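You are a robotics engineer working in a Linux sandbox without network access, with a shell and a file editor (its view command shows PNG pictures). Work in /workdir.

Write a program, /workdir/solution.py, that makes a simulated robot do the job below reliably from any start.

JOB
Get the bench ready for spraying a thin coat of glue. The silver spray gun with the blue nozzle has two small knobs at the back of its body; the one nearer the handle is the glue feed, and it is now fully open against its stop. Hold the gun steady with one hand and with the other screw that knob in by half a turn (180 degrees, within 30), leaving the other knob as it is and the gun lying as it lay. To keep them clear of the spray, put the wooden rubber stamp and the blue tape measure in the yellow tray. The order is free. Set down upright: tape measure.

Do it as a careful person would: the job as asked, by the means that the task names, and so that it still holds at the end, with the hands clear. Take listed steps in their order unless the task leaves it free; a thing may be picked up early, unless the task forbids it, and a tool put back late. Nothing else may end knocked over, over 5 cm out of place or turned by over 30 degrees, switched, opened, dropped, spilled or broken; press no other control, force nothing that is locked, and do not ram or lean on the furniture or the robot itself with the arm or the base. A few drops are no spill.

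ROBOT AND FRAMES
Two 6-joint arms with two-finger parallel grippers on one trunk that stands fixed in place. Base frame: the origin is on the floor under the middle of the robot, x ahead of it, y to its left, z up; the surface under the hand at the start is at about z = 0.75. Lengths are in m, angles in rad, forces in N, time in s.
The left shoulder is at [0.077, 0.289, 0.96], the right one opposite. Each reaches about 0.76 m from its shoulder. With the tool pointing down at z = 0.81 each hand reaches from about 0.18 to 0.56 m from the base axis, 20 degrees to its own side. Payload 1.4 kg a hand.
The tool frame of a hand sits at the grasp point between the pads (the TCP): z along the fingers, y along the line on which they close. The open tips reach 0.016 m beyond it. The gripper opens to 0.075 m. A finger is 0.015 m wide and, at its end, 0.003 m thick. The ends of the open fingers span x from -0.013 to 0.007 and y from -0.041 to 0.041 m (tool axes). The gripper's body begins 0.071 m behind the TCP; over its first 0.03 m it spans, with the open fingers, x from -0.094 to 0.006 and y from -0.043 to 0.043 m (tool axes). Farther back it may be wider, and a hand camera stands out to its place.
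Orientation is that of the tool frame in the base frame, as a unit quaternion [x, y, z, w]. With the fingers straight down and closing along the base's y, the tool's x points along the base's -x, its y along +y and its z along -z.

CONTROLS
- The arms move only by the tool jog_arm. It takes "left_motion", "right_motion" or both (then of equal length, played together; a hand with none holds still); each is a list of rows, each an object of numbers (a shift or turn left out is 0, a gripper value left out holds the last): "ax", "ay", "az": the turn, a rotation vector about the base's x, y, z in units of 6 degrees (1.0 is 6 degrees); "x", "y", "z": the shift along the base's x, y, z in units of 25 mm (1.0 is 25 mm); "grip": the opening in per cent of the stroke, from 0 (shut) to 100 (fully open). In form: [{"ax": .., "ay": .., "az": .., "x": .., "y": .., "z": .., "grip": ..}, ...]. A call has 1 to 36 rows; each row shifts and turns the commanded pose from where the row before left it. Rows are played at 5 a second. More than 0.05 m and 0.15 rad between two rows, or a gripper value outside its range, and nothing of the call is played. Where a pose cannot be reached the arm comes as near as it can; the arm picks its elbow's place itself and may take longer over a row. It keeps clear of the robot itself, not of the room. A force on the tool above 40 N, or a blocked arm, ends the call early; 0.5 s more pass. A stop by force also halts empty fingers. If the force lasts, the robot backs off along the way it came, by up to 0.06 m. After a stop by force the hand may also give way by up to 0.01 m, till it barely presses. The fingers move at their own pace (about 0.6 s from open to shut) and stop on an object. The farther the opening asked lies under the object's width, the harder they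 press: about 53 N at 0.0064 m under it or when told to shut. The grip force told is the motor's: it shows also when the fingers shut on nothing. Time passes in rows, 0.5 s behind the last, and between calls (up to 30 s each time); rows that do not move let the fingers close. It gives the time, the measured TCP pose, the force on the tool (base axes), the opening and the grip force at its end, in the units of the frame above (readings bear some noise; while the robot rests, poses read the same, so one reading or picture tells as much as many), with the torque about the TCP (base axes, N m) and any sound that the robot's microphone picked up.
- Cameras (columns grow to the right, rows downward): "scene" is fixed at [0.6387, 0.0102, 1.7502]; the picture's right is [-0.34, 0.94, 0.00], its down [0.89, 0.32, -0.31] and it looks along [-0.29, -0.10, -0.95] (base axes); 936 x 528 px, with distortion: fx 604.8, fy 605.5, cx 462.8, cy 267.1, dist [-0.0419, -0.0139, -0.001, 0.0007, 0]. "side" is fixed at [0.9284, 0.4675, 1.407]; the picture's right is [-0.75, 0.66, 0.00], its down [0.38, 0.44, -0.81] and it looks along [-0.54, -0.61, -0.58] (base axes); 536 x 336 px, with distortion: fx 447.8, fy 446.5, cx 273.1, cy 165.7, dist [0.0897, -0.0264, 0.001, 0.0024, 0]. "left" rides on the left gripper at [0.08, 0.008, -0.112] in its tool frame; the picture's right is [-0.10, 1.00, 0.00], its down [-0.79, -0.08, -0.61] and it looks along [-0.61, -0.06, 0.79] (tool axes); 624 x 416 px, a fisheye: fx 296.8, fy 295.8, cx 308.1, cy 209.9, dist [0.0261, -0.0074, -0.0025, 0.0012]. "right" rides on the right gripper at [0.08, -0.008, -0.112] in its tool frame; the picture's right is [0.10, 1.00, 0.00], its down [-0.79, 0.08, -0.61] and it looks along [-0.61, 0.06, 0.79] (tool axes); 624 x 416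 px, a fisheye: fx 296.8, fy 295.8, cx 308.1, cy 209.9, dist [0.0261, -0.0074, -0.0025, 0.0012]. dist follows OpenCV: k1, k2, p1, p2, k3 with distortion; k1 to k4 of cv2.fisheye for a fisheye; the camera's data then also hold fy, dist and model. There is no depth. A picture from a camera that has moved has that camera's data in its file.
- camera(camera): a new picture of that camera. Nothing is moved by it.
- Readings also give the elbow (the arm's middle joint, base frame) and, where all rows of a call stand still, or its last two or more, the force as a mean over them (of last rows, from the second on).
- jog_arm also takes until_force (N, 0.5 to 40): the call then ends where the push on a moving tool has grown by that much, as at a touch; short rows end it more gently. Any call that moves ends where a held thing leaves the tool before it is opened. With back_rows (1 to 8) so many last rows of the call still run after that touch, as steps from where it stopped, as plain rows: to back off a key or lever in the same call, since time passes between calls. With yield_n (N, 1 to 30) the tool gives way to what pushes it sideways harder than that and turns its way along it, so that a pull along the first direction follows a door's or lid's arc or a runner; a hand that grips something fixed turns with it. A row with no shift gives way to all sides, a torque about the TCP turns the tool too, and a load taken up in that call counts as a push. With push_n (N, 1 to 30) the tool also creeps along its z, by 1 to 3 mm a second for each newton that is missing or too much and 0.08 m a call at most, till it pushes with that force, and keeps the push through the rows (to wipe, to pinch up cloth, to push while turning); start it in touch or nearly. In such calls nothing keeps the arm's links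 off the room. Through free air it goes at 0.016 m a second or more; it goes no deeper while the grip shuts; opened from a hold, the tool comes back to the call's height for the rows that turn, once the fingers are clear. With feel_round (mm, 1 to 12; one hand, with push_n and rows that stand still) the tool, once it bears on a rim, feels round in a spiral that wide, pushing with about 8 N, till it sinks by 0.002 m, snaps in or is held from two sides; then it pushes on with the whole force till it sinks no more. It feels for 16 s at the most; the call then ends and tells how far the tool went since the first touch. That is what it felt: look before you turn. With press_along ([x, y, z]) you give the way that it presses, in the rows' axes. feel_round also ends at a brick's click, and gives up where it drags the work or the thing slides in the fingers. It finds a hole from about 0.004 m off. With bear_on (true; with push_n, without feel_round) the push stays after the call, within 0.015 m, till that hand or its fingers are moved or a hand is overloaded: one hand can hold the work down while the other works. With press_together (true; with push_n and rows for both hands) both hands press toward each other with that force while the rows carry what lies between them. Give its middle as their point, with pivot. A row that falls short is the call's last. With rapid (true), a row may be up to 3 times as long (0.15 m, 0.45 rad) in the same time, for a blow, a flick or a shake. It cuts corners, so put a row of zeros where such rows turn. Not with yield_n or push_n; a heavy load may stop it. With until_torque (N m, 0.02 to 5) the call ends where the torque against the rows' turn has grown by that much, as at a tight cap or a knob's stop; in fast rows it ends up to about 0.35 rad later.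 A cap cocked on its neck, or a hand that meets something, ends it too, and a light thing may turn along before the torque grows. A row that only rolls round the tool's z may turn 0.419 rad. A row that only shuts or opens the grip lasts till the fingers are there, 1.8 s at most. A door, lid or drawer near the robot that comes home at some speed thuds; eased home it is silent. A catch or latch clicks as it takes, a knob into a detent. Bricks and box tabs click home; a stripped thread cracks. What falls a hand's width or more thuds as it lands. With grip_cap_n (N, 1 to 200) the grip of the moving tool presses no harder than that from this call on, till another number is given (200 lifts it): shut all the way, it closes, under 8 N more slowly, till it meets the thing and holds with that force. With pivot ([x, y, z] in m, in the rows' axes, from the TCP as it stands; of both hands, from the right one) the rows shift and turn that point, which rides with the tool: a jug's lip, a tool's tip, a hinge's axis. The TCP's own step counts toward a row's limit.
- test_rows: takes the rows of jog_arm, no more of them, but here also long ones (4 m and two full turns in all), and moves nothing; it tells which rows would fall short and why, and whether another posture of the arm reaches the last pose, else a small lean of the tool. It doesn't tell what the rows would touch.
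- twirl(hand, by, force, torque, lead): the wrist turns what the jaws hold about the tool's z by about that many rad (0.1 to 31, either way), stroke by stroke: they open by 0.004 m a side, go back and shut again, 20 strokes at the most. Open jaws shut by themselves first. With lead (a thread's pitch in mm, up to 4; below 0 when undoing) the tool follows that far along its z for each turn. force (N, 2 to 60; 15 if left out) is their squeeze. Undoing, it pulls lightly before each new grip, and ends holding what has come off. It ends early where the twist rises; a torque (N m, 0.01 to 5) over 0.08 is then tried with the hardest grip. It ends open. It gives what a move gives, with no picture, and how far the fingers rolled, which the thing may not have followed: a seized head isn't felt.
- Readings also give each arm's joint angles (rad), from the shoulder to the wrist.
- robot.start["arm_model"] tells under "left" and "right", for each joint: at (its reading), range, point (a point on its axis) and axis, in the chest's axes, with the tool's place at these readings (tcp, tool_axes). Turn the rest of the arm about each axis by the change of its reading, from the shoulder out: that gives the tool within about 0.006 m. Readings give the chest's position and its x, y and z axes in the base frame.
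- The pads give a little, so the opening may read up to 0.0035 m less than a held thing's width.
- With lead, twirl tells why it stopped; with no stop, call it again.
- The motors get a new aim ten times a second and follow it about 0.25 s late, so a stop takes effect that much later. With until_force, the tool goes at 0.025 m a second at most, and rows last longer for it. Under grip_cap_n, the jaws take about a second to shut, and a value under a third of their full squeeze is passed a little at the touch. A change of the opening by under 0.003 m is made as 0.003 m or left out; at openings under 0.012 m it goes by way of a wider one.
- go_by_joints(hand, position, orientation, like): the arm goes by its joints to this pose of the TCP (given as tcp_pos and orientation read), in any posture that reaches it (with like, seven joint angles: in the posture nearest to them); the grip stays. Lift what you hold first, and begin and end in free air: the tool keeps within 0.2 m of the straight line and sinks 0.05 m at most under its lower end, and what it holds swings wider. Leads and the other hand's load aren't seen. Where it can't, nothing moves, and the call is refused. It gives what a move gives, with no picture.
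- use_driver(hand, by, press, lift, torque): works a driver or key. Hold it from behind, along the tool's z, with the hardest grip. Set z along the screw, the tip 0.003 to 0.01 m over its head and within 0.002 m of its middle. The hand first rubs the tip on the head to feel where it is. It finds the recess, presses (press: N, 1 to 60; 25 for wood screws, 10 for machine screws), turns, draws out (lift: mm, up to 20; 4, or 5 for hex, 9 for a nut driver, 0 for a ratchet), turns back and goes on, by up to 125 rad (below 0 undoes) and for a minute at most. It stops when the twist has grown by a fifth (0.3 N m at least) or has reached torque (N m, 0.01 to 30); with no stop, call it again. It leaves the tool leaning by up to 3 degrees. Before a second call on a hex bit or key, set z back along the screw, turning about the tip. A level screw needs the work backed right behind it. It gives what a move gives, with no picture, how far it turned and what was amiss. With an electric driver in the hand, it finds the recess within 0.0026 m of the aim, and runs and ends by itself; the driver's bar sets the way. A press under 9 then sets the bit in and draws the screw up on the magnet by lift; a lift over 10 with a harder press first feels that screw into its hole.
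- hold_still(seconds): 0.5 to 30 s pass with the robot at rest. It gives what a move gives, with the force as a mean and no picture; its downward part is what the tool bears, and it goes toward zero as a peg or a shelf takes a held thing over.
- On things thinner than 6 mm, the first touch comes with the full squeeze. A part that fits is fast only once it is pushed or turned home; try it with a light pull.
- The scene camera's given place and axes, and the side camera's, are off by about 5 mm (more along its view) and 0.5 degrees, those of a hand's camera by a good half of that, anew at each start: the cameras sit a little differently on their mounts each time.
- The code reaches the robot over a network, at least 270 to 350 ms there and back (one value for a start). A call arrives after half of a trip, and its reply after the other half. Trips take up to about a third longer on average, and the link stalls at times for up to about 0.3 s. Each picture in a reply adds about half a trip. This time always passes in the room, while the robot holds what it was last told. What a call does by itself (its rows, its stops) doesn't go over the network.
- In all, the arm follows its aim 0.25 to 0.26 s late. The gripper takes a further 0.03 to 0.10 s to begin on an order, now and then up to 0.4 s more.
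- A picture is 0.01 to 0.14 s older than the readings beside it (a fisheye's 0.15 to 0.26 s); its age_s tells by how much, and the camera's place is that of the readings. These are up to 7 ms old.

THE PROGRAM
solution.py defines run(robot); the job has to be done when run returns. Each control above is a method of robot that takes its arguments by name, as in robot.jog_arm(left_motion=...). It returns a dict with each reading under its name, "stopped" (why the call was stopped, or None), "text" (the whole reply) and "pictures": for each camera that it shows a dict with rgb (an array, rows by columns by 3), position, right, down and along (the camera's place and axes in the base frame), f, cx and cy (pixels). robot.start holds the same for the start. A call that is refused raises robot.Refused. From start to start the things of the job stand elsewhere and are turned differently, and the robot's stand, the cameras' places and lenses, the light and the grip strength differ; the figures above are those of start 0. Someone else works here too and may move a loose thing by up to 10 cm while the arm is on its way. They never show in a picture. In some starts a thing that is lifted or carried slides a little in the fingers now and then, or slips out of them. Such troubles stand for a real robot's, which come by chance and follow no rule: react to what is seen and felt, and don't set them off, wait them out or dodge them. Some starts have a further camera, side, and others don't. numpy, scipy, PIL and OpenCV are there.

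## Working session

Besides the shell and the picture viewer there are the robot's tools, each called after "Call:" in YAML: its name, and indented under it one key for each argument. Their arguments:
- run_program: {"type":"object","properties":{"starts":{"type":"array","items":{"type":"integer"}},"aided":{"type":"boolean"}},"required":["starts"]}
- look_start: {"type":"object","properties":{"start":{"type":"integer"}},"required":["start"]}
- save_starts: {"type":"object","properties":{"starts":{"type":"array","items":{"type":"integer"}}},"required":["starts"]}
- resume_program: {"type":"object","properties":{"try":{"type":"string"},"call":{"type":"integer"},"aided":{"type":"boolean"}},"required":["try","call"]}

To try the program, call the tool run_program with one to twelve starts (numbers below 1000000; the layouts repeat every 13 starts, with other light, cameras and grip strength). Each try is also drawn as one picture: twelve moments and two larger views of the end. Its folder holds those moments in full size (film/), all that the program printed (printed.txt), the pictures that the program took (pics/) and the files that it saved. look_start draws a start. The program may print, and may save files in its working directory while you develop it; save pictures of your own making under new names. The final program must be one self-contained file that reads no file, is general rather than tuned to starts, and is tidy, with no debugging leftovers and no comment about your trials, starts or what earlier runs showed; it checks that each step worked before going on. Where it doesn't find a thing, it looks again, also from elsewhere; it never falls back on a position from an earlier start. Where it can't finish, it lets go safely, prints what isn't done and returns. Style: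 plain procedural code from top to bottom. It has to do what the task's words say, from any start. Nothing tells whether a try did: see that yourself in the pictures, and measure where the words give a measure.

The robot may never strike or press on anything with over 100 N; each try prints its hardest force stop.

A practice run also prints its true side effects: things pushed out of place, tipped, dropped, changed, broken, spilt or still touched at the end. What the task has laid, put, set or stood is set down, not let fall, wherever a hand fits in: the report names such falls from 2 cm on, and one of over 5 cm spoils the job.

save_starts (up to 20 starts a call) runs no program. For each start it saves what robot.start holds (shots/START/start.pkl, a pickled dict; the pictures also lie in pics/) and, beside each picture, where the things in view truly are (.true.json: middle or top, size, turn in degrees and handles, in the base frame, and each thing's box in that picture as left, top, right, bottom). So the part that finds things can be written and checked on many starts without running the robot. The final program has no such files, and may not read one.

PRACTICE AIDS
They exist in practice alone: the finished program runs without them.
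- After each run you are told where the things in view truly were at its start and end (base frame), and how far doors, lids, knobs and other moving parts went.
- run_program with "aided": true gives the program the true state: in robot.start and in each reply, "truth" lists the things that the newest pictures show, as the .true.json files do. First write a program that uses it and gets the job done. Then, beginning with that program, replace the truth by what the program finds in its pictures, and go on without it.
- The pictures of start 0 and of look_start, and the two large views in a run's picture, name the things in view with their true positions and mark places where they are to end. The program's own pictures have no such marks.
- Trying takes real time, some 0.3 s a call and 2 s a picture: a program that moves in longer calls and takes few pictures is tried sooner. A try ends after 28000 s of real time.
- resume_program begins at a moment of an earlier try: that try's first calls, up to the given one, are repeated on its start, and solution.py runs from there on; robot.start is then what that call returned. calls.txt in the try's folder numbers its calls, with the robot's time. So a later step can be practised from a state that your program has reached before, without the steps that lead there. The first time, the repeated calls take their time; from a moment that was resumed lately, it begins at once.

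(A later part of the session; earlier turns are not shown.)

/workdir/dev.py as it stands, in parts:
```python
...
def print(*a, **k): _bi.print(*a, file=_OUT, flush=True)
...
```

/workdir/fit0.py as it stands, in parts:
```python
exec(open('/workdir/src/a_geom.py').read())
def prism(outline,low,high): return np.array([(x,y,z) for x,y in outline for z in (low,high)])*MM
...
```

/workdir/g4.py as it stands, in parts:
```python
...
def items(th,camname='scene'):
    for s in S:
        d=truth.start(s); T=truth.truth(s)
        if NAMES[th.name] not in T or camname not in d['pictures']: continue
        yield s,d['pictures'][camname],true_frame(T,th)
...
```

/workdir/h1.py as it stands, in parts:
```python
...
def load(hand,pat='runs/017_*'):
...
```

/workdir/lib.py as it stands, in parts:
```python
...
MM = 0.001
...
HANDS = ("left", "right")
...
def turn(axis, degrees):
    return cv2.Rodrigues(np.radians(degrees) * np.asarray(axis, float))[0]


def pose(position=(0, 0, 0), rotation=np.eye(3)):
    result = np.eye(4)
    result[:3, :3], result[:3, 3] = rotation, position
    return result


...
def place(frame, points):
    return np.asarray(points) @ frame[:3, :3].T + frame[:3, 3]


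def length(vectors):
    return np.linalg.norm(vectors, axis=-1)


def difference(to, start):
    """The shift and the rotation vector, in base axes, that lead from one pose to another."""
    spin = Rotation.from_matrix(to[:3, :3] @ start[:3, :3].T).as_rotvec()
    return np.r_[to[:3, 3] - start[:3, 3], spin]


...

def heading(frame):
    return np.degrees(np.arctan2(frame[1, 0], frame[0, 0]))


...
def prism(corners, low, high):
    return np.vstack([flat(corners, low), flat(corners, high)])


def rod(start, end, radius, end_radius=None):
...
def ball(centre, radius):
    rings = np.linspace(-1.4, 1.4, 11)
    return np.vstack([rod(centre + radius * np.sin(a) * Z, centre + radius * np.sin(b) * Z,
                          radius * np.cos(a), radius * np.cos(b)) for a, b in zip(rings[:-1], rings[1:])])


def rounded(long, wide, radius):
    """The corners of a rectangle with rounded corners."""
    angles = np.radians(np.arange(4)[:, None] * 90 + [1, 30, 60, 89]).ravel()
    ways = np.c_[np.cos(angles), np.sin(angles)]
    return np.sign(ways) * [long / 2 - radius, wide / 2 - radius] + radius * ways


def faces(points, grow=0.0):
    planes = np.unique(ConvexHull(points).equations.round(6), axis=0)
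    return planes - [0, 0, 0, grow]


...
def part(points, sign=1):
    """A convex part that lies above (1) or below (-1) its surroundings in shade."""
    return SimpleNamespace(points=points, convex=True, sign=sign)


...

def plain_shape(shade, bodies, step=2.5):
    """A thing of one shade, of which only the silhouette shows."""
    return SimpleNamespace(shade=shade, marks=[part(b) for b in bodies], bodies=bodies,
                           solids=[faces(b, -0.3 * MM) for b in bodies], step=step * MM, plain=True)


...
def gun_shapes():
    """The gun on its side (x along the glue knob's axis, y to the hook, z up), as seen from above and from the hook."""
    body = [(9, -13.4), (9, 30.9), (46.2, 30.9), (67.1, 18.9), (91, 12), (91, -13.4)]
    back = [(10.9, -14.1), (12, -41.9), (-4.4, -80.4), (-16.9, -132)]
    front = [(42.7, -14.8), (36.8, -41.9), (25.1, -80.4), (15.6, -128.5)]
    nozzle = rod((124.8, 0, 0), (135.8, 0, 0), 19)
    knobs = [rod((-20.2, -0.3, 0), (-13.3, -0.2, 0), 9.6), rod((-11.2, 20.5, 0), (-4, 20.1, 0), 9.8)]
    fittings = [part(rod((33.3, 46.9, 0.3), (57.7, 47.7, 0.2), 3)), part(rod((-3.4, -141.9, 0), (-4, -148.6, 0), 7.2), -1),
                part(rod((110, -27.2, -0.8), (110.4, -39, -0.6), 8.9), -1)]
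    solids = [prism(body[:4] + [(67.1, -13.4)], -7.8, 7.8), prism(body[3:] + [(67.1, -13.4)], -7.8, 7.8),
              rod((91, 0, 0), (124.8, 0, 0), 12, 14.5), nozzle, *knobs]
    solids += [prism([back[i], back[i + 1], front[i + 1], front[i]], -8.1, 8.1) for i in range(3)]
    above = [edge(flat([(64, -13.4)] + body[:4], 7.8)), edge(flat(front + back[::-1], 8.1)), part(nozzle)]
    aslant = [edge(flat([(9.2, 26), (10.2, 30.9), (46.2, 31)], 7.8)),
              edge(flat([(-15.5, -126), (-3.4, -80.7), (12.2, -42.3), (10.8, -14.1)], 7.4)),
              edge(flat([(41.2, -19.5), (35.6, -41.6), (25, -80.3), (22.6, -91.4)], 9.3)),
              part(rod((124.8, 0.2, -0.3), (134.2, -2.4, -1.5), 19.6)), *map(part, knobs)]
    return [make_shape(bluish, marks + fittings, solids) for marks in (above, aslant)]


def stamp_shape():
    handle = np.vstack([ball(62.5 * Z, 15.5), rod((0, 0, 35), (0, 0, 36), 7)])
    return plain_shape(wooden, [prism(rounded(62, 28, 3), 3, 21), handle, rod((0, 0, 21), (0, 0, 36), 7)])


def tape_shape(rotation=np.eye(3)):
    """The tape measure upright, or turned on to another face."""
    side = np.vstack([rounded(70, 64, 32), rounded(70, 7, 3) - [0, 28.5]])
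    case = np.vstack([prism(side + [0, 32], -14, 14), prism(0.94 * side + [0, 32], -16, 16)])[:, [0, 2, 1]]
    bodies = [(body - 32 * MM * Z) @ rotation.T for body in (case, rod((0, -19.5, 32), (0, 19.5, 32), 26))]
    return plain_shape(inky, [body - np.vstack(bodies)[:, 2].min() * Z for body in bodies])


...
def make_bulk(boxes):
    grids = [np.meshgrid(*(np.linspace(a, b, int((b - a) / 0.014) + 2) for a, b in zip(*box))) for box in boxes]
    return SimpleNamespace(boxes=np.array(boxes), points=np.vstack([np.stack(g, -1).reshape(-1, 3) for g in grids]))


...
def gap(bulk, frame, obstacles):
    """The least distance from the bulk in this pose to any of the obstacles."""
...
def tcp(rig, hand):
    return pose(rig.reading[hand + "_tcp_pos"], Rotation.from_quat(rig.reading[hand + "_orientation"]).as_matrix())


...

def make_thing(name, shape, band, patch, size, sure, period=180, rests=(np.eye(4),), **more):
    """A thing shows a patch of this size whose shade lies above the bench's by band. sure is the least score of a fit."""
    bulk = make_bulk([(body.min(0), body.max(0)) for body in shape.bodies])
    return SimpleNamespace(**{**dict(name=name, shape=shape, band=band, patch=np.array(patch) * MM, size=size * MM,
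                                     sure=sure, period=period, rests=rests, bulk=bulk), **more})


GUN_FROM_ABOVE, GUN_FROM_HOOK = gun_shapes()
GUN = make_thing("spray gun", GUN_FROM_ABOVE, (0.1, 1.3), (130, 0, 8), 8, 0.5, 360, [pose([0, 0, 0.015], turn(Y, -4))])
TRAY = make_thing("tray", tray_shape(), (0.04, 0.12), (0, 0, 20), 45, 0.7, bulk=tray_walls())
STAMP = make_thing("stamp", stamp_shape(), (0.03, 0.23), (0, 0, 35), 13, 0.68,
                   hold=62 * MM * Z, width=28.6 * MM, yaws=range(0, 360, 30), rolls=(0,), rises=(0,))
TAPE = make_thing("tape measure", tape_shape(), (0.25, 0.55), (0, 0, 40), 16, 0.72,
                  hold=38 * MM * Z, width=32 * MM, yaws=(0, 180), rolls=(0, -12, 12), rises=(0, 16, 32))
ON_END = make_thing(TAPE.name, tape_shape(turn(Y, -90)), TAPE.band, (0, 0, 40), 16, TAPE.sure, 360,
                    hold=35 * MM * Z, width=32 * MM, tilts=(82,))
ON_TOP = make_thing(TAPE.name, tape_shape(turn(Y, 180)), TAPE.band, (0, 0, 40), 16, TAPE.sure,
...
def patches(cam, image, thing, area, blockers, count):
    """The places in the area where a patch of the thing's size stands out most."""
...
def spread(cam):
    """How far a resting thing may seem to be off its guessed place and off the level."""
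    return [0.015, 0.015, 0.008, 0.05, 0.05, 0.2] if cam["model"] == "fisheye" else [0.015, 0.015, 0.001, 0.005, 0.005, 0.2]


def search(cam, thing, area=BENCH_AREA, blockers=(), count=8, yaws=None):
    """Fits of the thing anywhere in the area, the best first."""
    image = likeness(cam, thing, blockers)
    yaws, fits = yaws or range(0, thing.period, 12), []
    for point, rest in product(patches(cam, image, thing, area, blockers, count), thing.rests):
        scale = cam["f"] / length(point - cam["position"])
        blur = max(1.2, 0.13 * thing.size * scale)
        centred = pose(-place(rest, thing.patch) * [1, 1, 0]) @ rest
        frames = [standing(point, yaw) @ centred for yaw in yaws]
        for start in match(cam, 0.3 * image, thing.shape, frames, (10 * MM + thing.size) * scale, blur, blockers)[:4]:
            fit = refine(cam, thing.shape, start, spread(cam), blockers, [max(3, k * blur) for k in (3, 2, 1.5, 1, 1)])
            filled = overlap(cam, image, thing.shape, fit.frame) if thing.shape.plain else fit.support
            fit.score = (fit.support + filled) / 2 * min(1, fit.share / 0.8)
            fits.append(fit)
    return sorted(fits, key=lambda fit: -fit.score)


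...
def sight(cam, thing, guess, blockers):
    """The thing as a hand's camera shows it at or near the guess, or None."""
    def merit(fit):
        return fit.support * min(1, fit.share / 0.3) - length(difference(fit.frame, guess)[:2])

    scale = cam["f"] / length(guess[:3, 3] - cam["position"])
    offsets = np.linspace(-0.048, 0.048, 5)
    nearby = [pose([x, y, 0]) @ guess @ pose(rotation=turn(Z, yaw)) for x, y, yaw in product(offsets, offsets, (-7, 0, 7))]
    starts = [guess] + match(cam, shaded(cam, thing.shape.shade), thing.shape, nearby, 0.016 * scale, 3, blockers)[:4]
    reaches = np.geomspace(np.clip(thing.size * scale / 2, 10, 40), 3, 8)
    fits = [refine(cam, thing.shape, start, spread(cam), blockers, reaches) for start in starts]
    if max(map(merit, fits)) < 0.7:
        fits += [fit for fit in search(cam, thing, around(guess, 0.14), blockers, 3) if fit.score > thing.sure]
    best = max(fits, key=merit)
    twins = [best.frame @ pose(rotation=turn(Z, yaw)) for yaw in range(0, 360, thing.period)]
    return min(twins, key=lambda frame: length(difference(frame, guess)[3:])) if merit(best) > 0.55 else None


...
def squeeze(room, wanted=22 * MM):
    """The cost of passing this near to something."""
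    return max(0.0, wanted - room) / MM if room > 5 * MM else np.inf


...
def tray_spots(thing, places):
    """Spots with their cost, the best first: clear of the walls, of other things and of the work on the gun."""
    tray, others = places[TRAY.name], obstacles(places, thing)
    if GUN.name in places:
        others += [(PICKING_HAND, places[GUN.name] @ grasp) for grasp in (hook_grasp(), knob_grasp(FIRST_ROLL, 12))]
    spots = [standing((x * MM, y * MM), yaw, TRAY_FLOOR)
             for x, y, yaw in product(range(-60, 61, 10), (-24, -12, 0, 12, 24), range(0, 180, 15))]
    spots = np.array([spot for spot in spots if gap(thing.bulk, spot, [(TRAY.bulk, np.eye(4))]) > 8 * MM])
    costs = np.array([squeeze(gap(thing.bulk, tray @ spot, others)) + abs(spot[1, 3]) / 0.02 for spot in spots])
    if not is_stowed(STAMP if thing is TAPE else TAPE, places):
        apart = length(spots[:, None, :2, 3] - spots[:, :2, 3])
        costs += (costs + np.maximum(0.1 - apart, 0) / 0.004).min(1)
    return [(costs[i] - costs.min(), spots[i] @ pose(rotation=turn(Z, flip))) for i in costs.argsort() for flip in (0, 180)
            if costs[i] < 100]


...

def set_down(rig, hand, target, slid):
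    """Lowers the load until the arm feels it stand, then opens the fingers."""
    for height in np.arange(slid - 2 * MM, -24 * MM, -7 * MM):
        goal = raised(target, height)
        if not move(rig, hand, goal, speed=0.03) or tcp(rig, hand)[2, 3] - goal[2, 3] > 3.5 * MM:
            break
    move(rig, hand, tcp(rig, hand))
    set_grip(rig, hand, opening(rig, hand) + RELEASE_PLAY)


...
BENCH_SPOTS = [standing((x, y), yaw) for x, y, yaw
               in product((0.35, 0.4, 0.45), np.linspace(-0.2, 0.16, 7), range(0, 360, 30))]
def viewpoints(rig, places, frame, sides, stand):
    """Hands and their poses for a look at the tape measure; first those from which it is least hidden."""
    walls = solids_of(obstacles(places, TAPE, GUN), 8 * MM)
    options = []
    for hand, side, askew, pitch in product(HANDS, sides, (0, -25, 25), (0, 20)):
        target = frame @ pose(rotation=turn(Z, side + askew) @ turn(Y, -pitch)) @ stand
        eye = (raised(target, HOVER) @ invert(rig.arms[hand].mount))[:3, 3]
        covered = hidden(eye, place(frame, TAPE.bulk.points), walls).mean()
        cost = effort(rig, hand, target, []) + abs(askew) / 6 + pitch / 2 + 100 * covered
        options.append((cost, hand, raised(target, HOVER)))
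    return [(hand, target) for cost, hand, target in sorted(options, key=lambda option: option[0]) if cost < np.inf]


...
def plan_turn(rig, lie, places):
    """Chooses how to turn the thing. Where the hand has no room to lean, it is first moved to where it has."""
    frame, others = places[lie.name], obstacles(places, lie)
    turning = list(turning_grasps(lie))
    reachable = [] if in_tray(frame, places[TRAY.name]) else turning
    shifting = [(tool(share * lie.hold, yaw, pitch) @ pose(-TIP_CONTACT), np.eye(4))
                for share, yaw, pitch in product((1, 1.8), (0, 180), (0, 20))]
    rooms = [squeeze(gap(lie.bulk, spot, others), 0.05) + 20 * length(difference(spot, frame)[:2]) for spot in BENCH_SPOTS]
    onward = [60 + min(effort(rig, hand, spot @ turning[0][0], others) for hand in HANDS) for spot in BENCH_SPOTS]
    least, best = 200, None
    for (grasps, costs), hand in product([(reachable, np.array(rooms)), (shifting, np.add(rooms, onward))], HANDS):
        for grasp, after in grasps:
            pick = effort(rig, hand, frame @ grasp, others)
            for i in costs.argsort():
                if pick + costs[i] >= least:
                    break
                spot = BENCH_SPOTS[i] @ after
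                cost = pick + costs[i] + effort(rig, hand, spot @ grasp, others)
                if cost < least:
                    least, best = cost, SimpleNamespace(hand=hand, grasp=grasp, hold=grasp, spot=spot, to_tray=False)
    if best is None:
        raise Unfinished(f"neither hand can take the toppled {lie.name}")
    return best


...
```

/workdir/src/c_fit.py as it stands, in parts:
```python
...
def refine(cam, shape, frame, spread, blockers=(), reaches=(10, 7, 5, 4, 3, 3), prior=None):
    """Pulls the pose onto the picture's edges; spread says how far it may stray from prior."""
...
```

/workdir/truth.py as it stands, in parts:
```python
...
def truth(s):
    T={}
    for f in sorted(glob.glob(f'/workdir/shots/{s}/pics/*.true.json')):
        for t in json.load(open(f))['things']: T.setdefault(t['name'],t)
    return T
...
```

```bash
cd /workdir; cat f9.py; ls shots | tr '\n' ' '; cp lib.py lib_old.py; python3 - <<'E'
def sub(p,a,b):
    s=open(p).read(); assert s.count(a)==1,(p,a,s.count(a)); open(p,'w').write(s.replace(a,b))
sub('src/b_shapes.py','''def plain_shape(shade, bodies, step=2.5):
    """A thing of one shade, of which only the silhouette shows."""
    return SimpleNamespace(shade=shade, marks=[part(b) for b in bodies], bodies=bodies,
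                           solids=[faces(b, -0.3 * MM) for b in bodies], step=step * MM, plain=True)
''','''def plain_shape(shade, bodies, step=2.5, masks=()):
    """A thing of one shade, of which only the silhouette counts, except where it runs through a mask."""
    return SimpleNamespace(shade=shade, marks=[part(b) for b in bodies], bodies=bodies,
                           solids=[faces(b, -0.3 * MM) for b in (*bodies, *masks)], step=step * MM, plain=True)
''')
sub('src/b_shapes.py','''    handle = np.vstack([ball(62.5 * Z, 15.5), rod((0, 0, 35), (0, 0, 36), 7)])
    return plain_shape(wooden, [prism(rounded(62, 28, 3), 3, 21), handle, rod((0, 0, 21), (0, 0, 36), 7)])
''','''    block, neck = prism(rounded(62, 28.6, 2), 5, 18), rod((0, 0, 18), (0, 0, 36), 7)
    handle = np.vstack([ball(62.5 * Z, 16), rod((0, 0, 35), (0, 0, 36), 7)])
    label = prism(rounded(54, 32, 1), 0, 9)
    return plain_shape(wooden, [block, neck, handle], masks=[label])
''')
sub('src/b_shapes.py','rounded(70, 64, 32), rounded(70, 7, 3) - [0, 28.5]','rounded(72, 64, 32), rounded(72, 6, 2) - [0, 29]')
sub('src/e_find.py','hold=35 * MM * Z, width=32 * MM, tilts=(82,)','hold=36 * MM * Z, width=32 * MM, tilts=(82,)')
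E
cat src/[a-z]_*.py > lib.py
```

```text
from lib import *
import pickle,truth,time,sys
np.set_printoptions(precision=1,suppress=True,linewidth=200)
NAMES={'spray gun':'glue flow knob','tray':'heel pad tray','stamp':'check stamp','tape measure':'tape measure'}
def true_frame(T,th):
    t=T[NAMES[th.name]]
    if th is GUN: return pose(t['pivot'],turn(Z,21)@turn(Y,-4))
    return standing(t['centre'],t['yaw'])
def test(label,cam,T,things,bl=(),area=BENCH_AREA):
    out=label
    for th in things:
        t0=time.time(); F=true_frame(T,th); fits=search(cam,th,area,bl); f=fits[0]
        if f.frame is None: out+=' | none'; continue
        near=lambda g: g.frame is not None and length((g.frame[:3,3]-F[:3,3])[:2])<0.03
        good=[g for g in fits if near(g)]; bad=[g for g in fits if not near(g)]
        dy=(heading(f.frame)-heading(F)+90)%180-90
        out+=' | %s %s %.2f/%.2f bad %.2f/%.2f d%2.0f y%3.0f'%(th.name[:2],'ok ' if near(f) else 'BAD',good[0].score if good else 0,good[0].support if good else 0,bad[0].score,max(b.support for b in bad),length((f.frame[:3,3]-F[:3,3])[:2])*1000 if near(f) else 99,dy)
    print(out,'%.1fs'%(time.time()-t0),flush=True)
if __name__=='__main__':
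  for s in (21,23,24,25,26,28,30,32):
    L=pickle.load(open(f'runs/014_start{s}/log.pkl','rb')); T=L[-1]['truth']
    for i in eval(sys.argv[1]): test(f'{s} {i}',L[i]['cam'],T,(GUN,TRAY,TAPE,STAMP))
0 1 10 11 12 13 14 15 16 17 18 19 2 200 201 202 203 204 205 206 207 208 209 210 211 212 213 214 215 216 217 218 219 220 221 222 223 224 225 226 227 228 229 230 231 232 233 234 235 236 237 238 239 3 4 5 6 7 8 9 
```

```bash
cd /workdir; cat > m6.py <<'E'
import sys,importlib,pickle,glob,numpy as np,truth
M=importlib.import_module(sys.argv[1]); globals().update({k:v for k,v in vars(M).items() if not k.startswith('__')})
NAMES={'stamp':'check stamp','tape measure':'tape measure'}
res={n:[] for n in NAMES}
for r in sorted(glob.glob('runs/02[1-7]*')):
    s=int(r.split('start')[1]); L=pickle.load(open(r+'/log.pkl','rb')); cam=dict([e for e in L if e['name']=='scene'][0]['cam']); T=truth.truth(s%13)
    for th in (STAMP,TAPE):
        t=T[NAMES[th.name]]; fits=search(cam,th)
        near=lambda g: length(g.frame[:2,3]-t['centre'][:2])<0.035
        good=[g for g in fits if near(g)]; bad=[g for g in fits if not near(g)]
        res[th.name].append((s,good[0].score if good else 0,bad[0].score if bad else 0,(heading(good[0].frame)-t['yaw']+90)%180-90 if good else 99))
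for n,v in res.items():
    v=np.array(v); print(sys.argv[1],n,'good',np.sort(v[:,1])[:12].round(2),'mean %.2f'%v[:,1].mean(),'bad',np.sort(v[:,2])[-5:].round(2),'yaw',np.sort(abs(v[:,3]))[-6:].round())
for n,th in (('stamp',STAMP),('tape',TAPE)):
    o=[]
    for d in pickle.load(open(n+'_views.pkl','rb')):
        cam=dict(d['cam']); f=sight(cam,th,d['start'],d['blockers'])
        o.append(0 if f is None else refine(cam,th.shape,f,[1e-5]*6,d['blockers'],(3,)).support)
    print(n,'sight',np.sort(o)[:10].round(2),np.mean(o).round(2))
E
(python3 m6.py lib_old > v/o1.txt &  python3 m6.py lib > v/o2.txt; wait); cat v/o1.txt v/o2.txt
```

```text
lib_old stamp good [0.53 0.6  0.65 0.73 0.73 0.74 0.75 0.76 0.77 0.78 0.78 0.78] mean 0.83 bad [0.52 0.53 0.53 0.54 0.57] yaw [ 6.  7.  7.  7.  7. 10.]
lib_old tape measure good [0.75 0.75 0.77 0.79 0.8  0.8  0.8  0.8  0.8  0.81 0.81 0.81] mean 0.86 bad [0.59 0.61 0.63 0.63 0.7 ] yaw [3. 3. 3. 3. 3. 4.]
stamp sight [0.   0.   0.   0.   0.57 0.58 0.58 0.58 0.59 0.59] 0.7
tape sight [0.64 0.65 0.66 0.67 0.69 0.72 0.74 0.74 0.75 0.75] 0.85
lib stamp good [0.59 0.61 0.67 0.71 0.71 0.73 0.74 0.75 0.77 0.79 0.8  0.81] mean 0.84 bad [0.5  0.52 0.53 0.55 0.59] yaw [ 5.  5.  5.  5.  6. 11.]
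lib tape measure good [0.7  0.71 0.72 0.73 0.73 0.74 0.74 0.75 0.75 0.75 0.75 0.75] mean 0.81 bad [0.61 0.62 0.62 0.63 0.69] yaw [4. 4. 4. 6. 7. 7.]
stamp sight [0.62 0.62 0.64 0.68 0.69 0.69 0.71 0.71 0.72 0.72] 0.83
tape sight [0.65 0.68 0.7  0.74 0.76 0.77 0.78 0.78 0.79 0.79] 0.86
```

```bash
cd /workdir; sed -i 's/rounded(72, 64, 32), rounded(72, 6, 2) - \[0, 29\]/rounded(70, 64, 32), rounded(70, 7, 3) - [0, 28.5]/' src/b_shapes.py; sed -i 's/hold=36 \* MM \* Z, width=32 \* MM, tilts=(82,)/hold=35 * MM * Z, width=32 * MM, tilts=(82,)/' src/e_find.py; cat src/[a-z]_*.py > lib.py; grep -n "rounded(70" lib.py; awk 'length>120{print FILENAME": "FNR": "length}' src/*.py; which pyflakes flake8 ruff pylint black; python3 -m pyflakes --version
```

```text
267:    side = np.vstack([rounded(70, 64, 32), rounded(70, 7, 3) - [0, 28.5]])
src/b_shapes.py: 96: 123
src/e_find.py: 6: 122
src/e_find.py: 83: 124
src/e_find.py: 144: 123
src/f_stow.py: 59: 123
src/f_turn.py: 68: 123which: no pyflakes in (/usr/local/sbin:/usr/local/bin:/usr/sbin:/usr/bin:/sbin:/bin)
which: no flake8 in (/usr/local/sbin:/usr/local/bin:/usr/sbin:/usr/bin:/sbin:/bin)
which: no ruff in (/usr/local/sbin:/usr/local/bin:/usr/sbin:/usr/bin:/sbin:/bin)
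which: no pylint in (/usr/local/sbin:/usr/local/bin:/usr/sbin:/usr/bin:/sbin:/bin)
which: no black in (/usr/local/sbin:/usr/local/bin:/usr/sbin:/usr/bin:/sbin:/bin)
python3.13: No module named pyflakes
```

```bash
cd /workdir; python3 - <<'E'
def sub(p,a,b):
    s=open(p).read(); assert s.count(a)==1,(p,a,s.count(a)); open(p,'w').write(s.replace(a,b))
sub('src/b_shapes.py','''    fittings = [part(rod((33.3, 46.9, 0.3), (57.7, 47.7, 0.2), 3)), part(rod((-3.4, -141.9, 0), (-4, -148.6, 0), 7.2), -1),
''','''    fittings = [part(rod((33.3, 46.9, 0.3), (57.7, 47.7, 0.2), 3)),
                part(rod((-3.4, -141.9, 0), (-4, -148.6, 0), 7.2), -1),
''')
sub('src/e_find.py','''def make_thing(name, shape, band, patch, size, sure, period=180, rests=(np.eye(4),), **more):
    """A thing shows a patch of this size whose shade lies above the bench's by band. sure is the least score of a fit."""
    bulk = make_bulk([(body.min(0), body.max(0)) for body in shape.bodies])
    return SimpleNamespace(**{**dict(name=name, shape=shape, band=band, patch=np.array(patch) * MM, size=size * MM,
                                     sure=sure, period=period, rests=rests, bulk=bulk), **more})
''','''def make_thing(name, shape, band, patch, size, sure, period=180, rest=np.eye(4), bulk=None, **handling):
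    """What is known of a thing.

    It shows a patch of this size whose shade lies above the bench's by band. A fit that scores sure
    is trusted. It looks the same again when turned by period, and lies on the bench in the pose rest.
    """
    bulk = bulk or make_bulk([(body.min(0), body.max(0)) for body in shape.bodies])
    return SimpleNamespace(name=name, shape=shape, band=band, patch=np.array(patch) * MM, size=size * MM,
                           sure=sure, period=period, rest=rest, bulk=bulk, **handling)
''')
sub('src/e_find.py','360, [pose([0, 0, 0.015], turn(Y, -4))])','360, pose(15 * MM * Z, turn(Y, -4)))')
sub('src/e_find.py','''    for point, rest in product(patches(cam, image, thing, area, blockers, count), thing.rests):
''','''    centred = pose(-place(thing.rest, thing.patch) * [1, 1, 0]) @ thing.rest
    for point in patches(cam, image, thing, area, blockers, count):
''')
sub('src/e_find.py','''        centred = pose(-place(rest, thing.patch) * [1, 1, 0]) @ rest
''','')
sub('src/e_find.py','''    return [0.015, 0.015, 0.008, 0.05, 0.05, 0.2] if cam["model"] == "fisheye" else [0.015, 0.015, 0.001, 0.005, 0.005, 0.2]
''','''    height, tilt = (0.008, 0.05) if cam["model"] == "fisheye" else (0.001, 0.005)
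    return [0.015, 0.015, height, tilt, tilt, 0.2]
''')
sub('src/e_find.py','''    nearby = [pose([x, y, 0]) @ guess @ pose(rotation=turn(Z, yaw)) for x, y, yaw in product(offsets, offsets, (-7, 0, 7))]
''','''    nearby = [pose([x, y, 0]) @ spun(guess, yaw) for x, y, yaw in product(offsets, offsets, (-7, 0, 7))]
''')
sub('src/e_find.py','[best.frame @ pose(rotation=turn(Z, yaw)) for yaw','[spun(best.frame, yaw) for yaw')
sub('src/a_geom.py','''def heading(frame):''','''def spun(frame, degrees):
    return frame @ pose(rotation=turn(Z, degrees))


def heading(frame):''')
sub('src/f_stow.py','''    return [(costs[i] - costs.min(), spots[i] @ pose(rotation=turn(Z, flip))) for i in costs.argsort() for flip in (0, 180)
            if costs[i] < 100]
''','''    return [(costs[i] - costs.min(), spun(spots[i], flip)) for i in costs.argsort() if costs[i] < 100
            for flip in (0, 180)]
''')
sub('src/f_turn.py','''    rooms = [squeeze(gap(lie.bulk, spot, others), 0.05) + 20 * length(difference(spot, frame)[:2]) for spot in BENCH_SPOTS]
''','''    rooms = np.array([squeeze(gap(lie.bulk, spot, others), 0.05) + 20 * length(difference(spot, frame)[:2])
                      for spot in BENCH_SPOTS])
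''')
sub('src/f_turn.py','product([(reachable, np.array(rooms)), (shifting, np.add(rooms, onward))], HANDS)','product([(reachable, rooms), (shifting, rooms + onward)], HANDS)')
sub('src/f_turn.py','frame @ pose(rotation=turn(Z, side + askew) @ turn(Y, -pitch)) @ stand','spun(frame, side + askew) @ pose(rotation=turn(Y, -pitch)) @ stand')
sub('dev.py','''    def set_down(rig, hand, target, slid):
        _set_down(rig, hand, target, slid); print(''','''    def set_down(rig, hand, target, slid):
        global move
        old = move; steps = []
        def move(rig, hand, goal, *a, **k):
            r = old(rig, hand, goal, *a, **k); steps.append('%.1f>%.1f F%.1f' % ((goal[2, 3] - target[2, 3]) * 1000, (tcp(rig, hand)[2, 3] - target[2, 3]) * 1000, rig.reading[hand + '_contact_force'][2])); return r
        steps.append('%.1f F%.1f' % ((tcp(rig, hand)[2, 3] - target[2, 3]) * 1000, rig.reading[hand + '_contact_force'][2]))
        try: _set_down(rig, hand, target, slid)
        finally: move = old
        print('  steps', steps); print(''')
E
awk 'length>120{print FILENAME": "FNR": "length}' src/*.py; cat src/[a-z]_*.py dev.py > solution.py; cat src/[a-z]_*.py > lib.py; python3 p1.py | cut -c1-200
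```

```text
0 | ta l lean  0 tw   -2  -66 sp  91 109 spot [0. 0.] -105 gaps  26  21  29  21 0.4s | st l lean 36 tw    6   12 sp 113 281 spot [ 60. -12.]   90 gaps  34  11  20  69 1.2s
1 | ta l lean  0 tw  -65   34 sp 141  87 spot [-40.   0.]   90 gaps  49  19  32  29 0.6s | st r lean  0 tw    0   22 sp 236 153 spot [40.  0.]   15 gaps  49  18  23  34 0.4s
2 | ta l lean  0 tw  -88  -16 sp  88 127 spot [-40.   0.]  180 gaps  22  22  22  70 0.7s | st r lean 12 tw    3   21 sp 156  91 spot [50. 12.]  -90 gaps  52  18  24 111 0.5s
3 | ta l lean  0 tw  105   18 sp  91 210 spot [-40.   0.]  -90 gaps  27  18  32  87 0.5s | st l lean 12 tw    1    4 sp  87 214 spot [40.  0.]  120 gaps  37  18  29  64 0.6s
4 | ta l lean 12 tw  -49   10 sp  82 162 spot [40.  0.]    0 gaps  36  24  22  50 0.4s | st r lean 24 tw  -43    6 sp 232 118 spot [-50. -12.]  -90 gaps  85  15  24 132 0.7s
5 | ta l lean  0 tw  -90   36 sp  68 204 spot [40.  0.]  -90 gaps  24  19  32 102 0.7s | st r lean  0 tw   34   -1 sp  95 128 spot [-50.   0.]  -90 gaps  35  18  30  98 0.4s
6 | ta l lean 24 tw  -27   12 sp  87 263 spot [40.  0.]  180 gaps  38  21  22  53 0.6s | st l lean 12 tw   30   -2 sp  88 291 spot [-50.   0.]  -75 gaps  48  22  25 132 0.9s
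7 | ta l lean 12 tw   74    5 sp  93 109 spot [40.  0.]   90 gaps  66  18  32  62 0.6s | st r lean  0 tw  -17    6 sp 232 105 spot [-30.   0.]   75 gaps  35  27  29  57 0.4s
8 | ta l lean 12 tw   13    2 sp  92 185 spot [-40.   0.]   45 gaps  28  18  20  71 0.5s | st r lean  0 tw    7   12 sp 219 149 spot [50.  0.]  -90 gaps  40  18  30  67 0.4s
9 | ta l lean  0 tw   76  -48 sp 110  89 spot [-30.   0.] -105 gaps  90  21  29  28 0.5s | st r lean  0 tw    8  -56 sp 133 141 spot [50.  0.]  -75 gaps  29  22  25 107 0.4s
10 | ta r lean 24 tw  -35   28 sp 109 101 spot [40.  0.]    0 gaps  27  21  22  63 0.5s | st r lean 36 tw  -14    8 sp 217  79 spot [-40.   0.]   75 gaps  60  17  25  82 0.7s
11 | ta l lean  0 tw  -24   12 sp 101 228 spot [40.  0.]  -90 gaps  25  18  32 100 0.5s | st l lean  0 tw    5   -1 sp 123 193 spot [-40.   0.]  -90 gaps  23  20  36  90 0.6s
12 | ta r lean 24 tw   -8    6 sp 162  90 spot [30.  0.]  105 gaps  36  18  29  75 0.7s | st r lean 24 tw  -17   -4 sp 210  78 spot [-50. -12.] -105 gaps  92  15  21 135 1.0s
said ok 203 of them unsolved 0 [] least spare solved [ 2.  3.  7.  7.  9. 10. 11. 12.]
```

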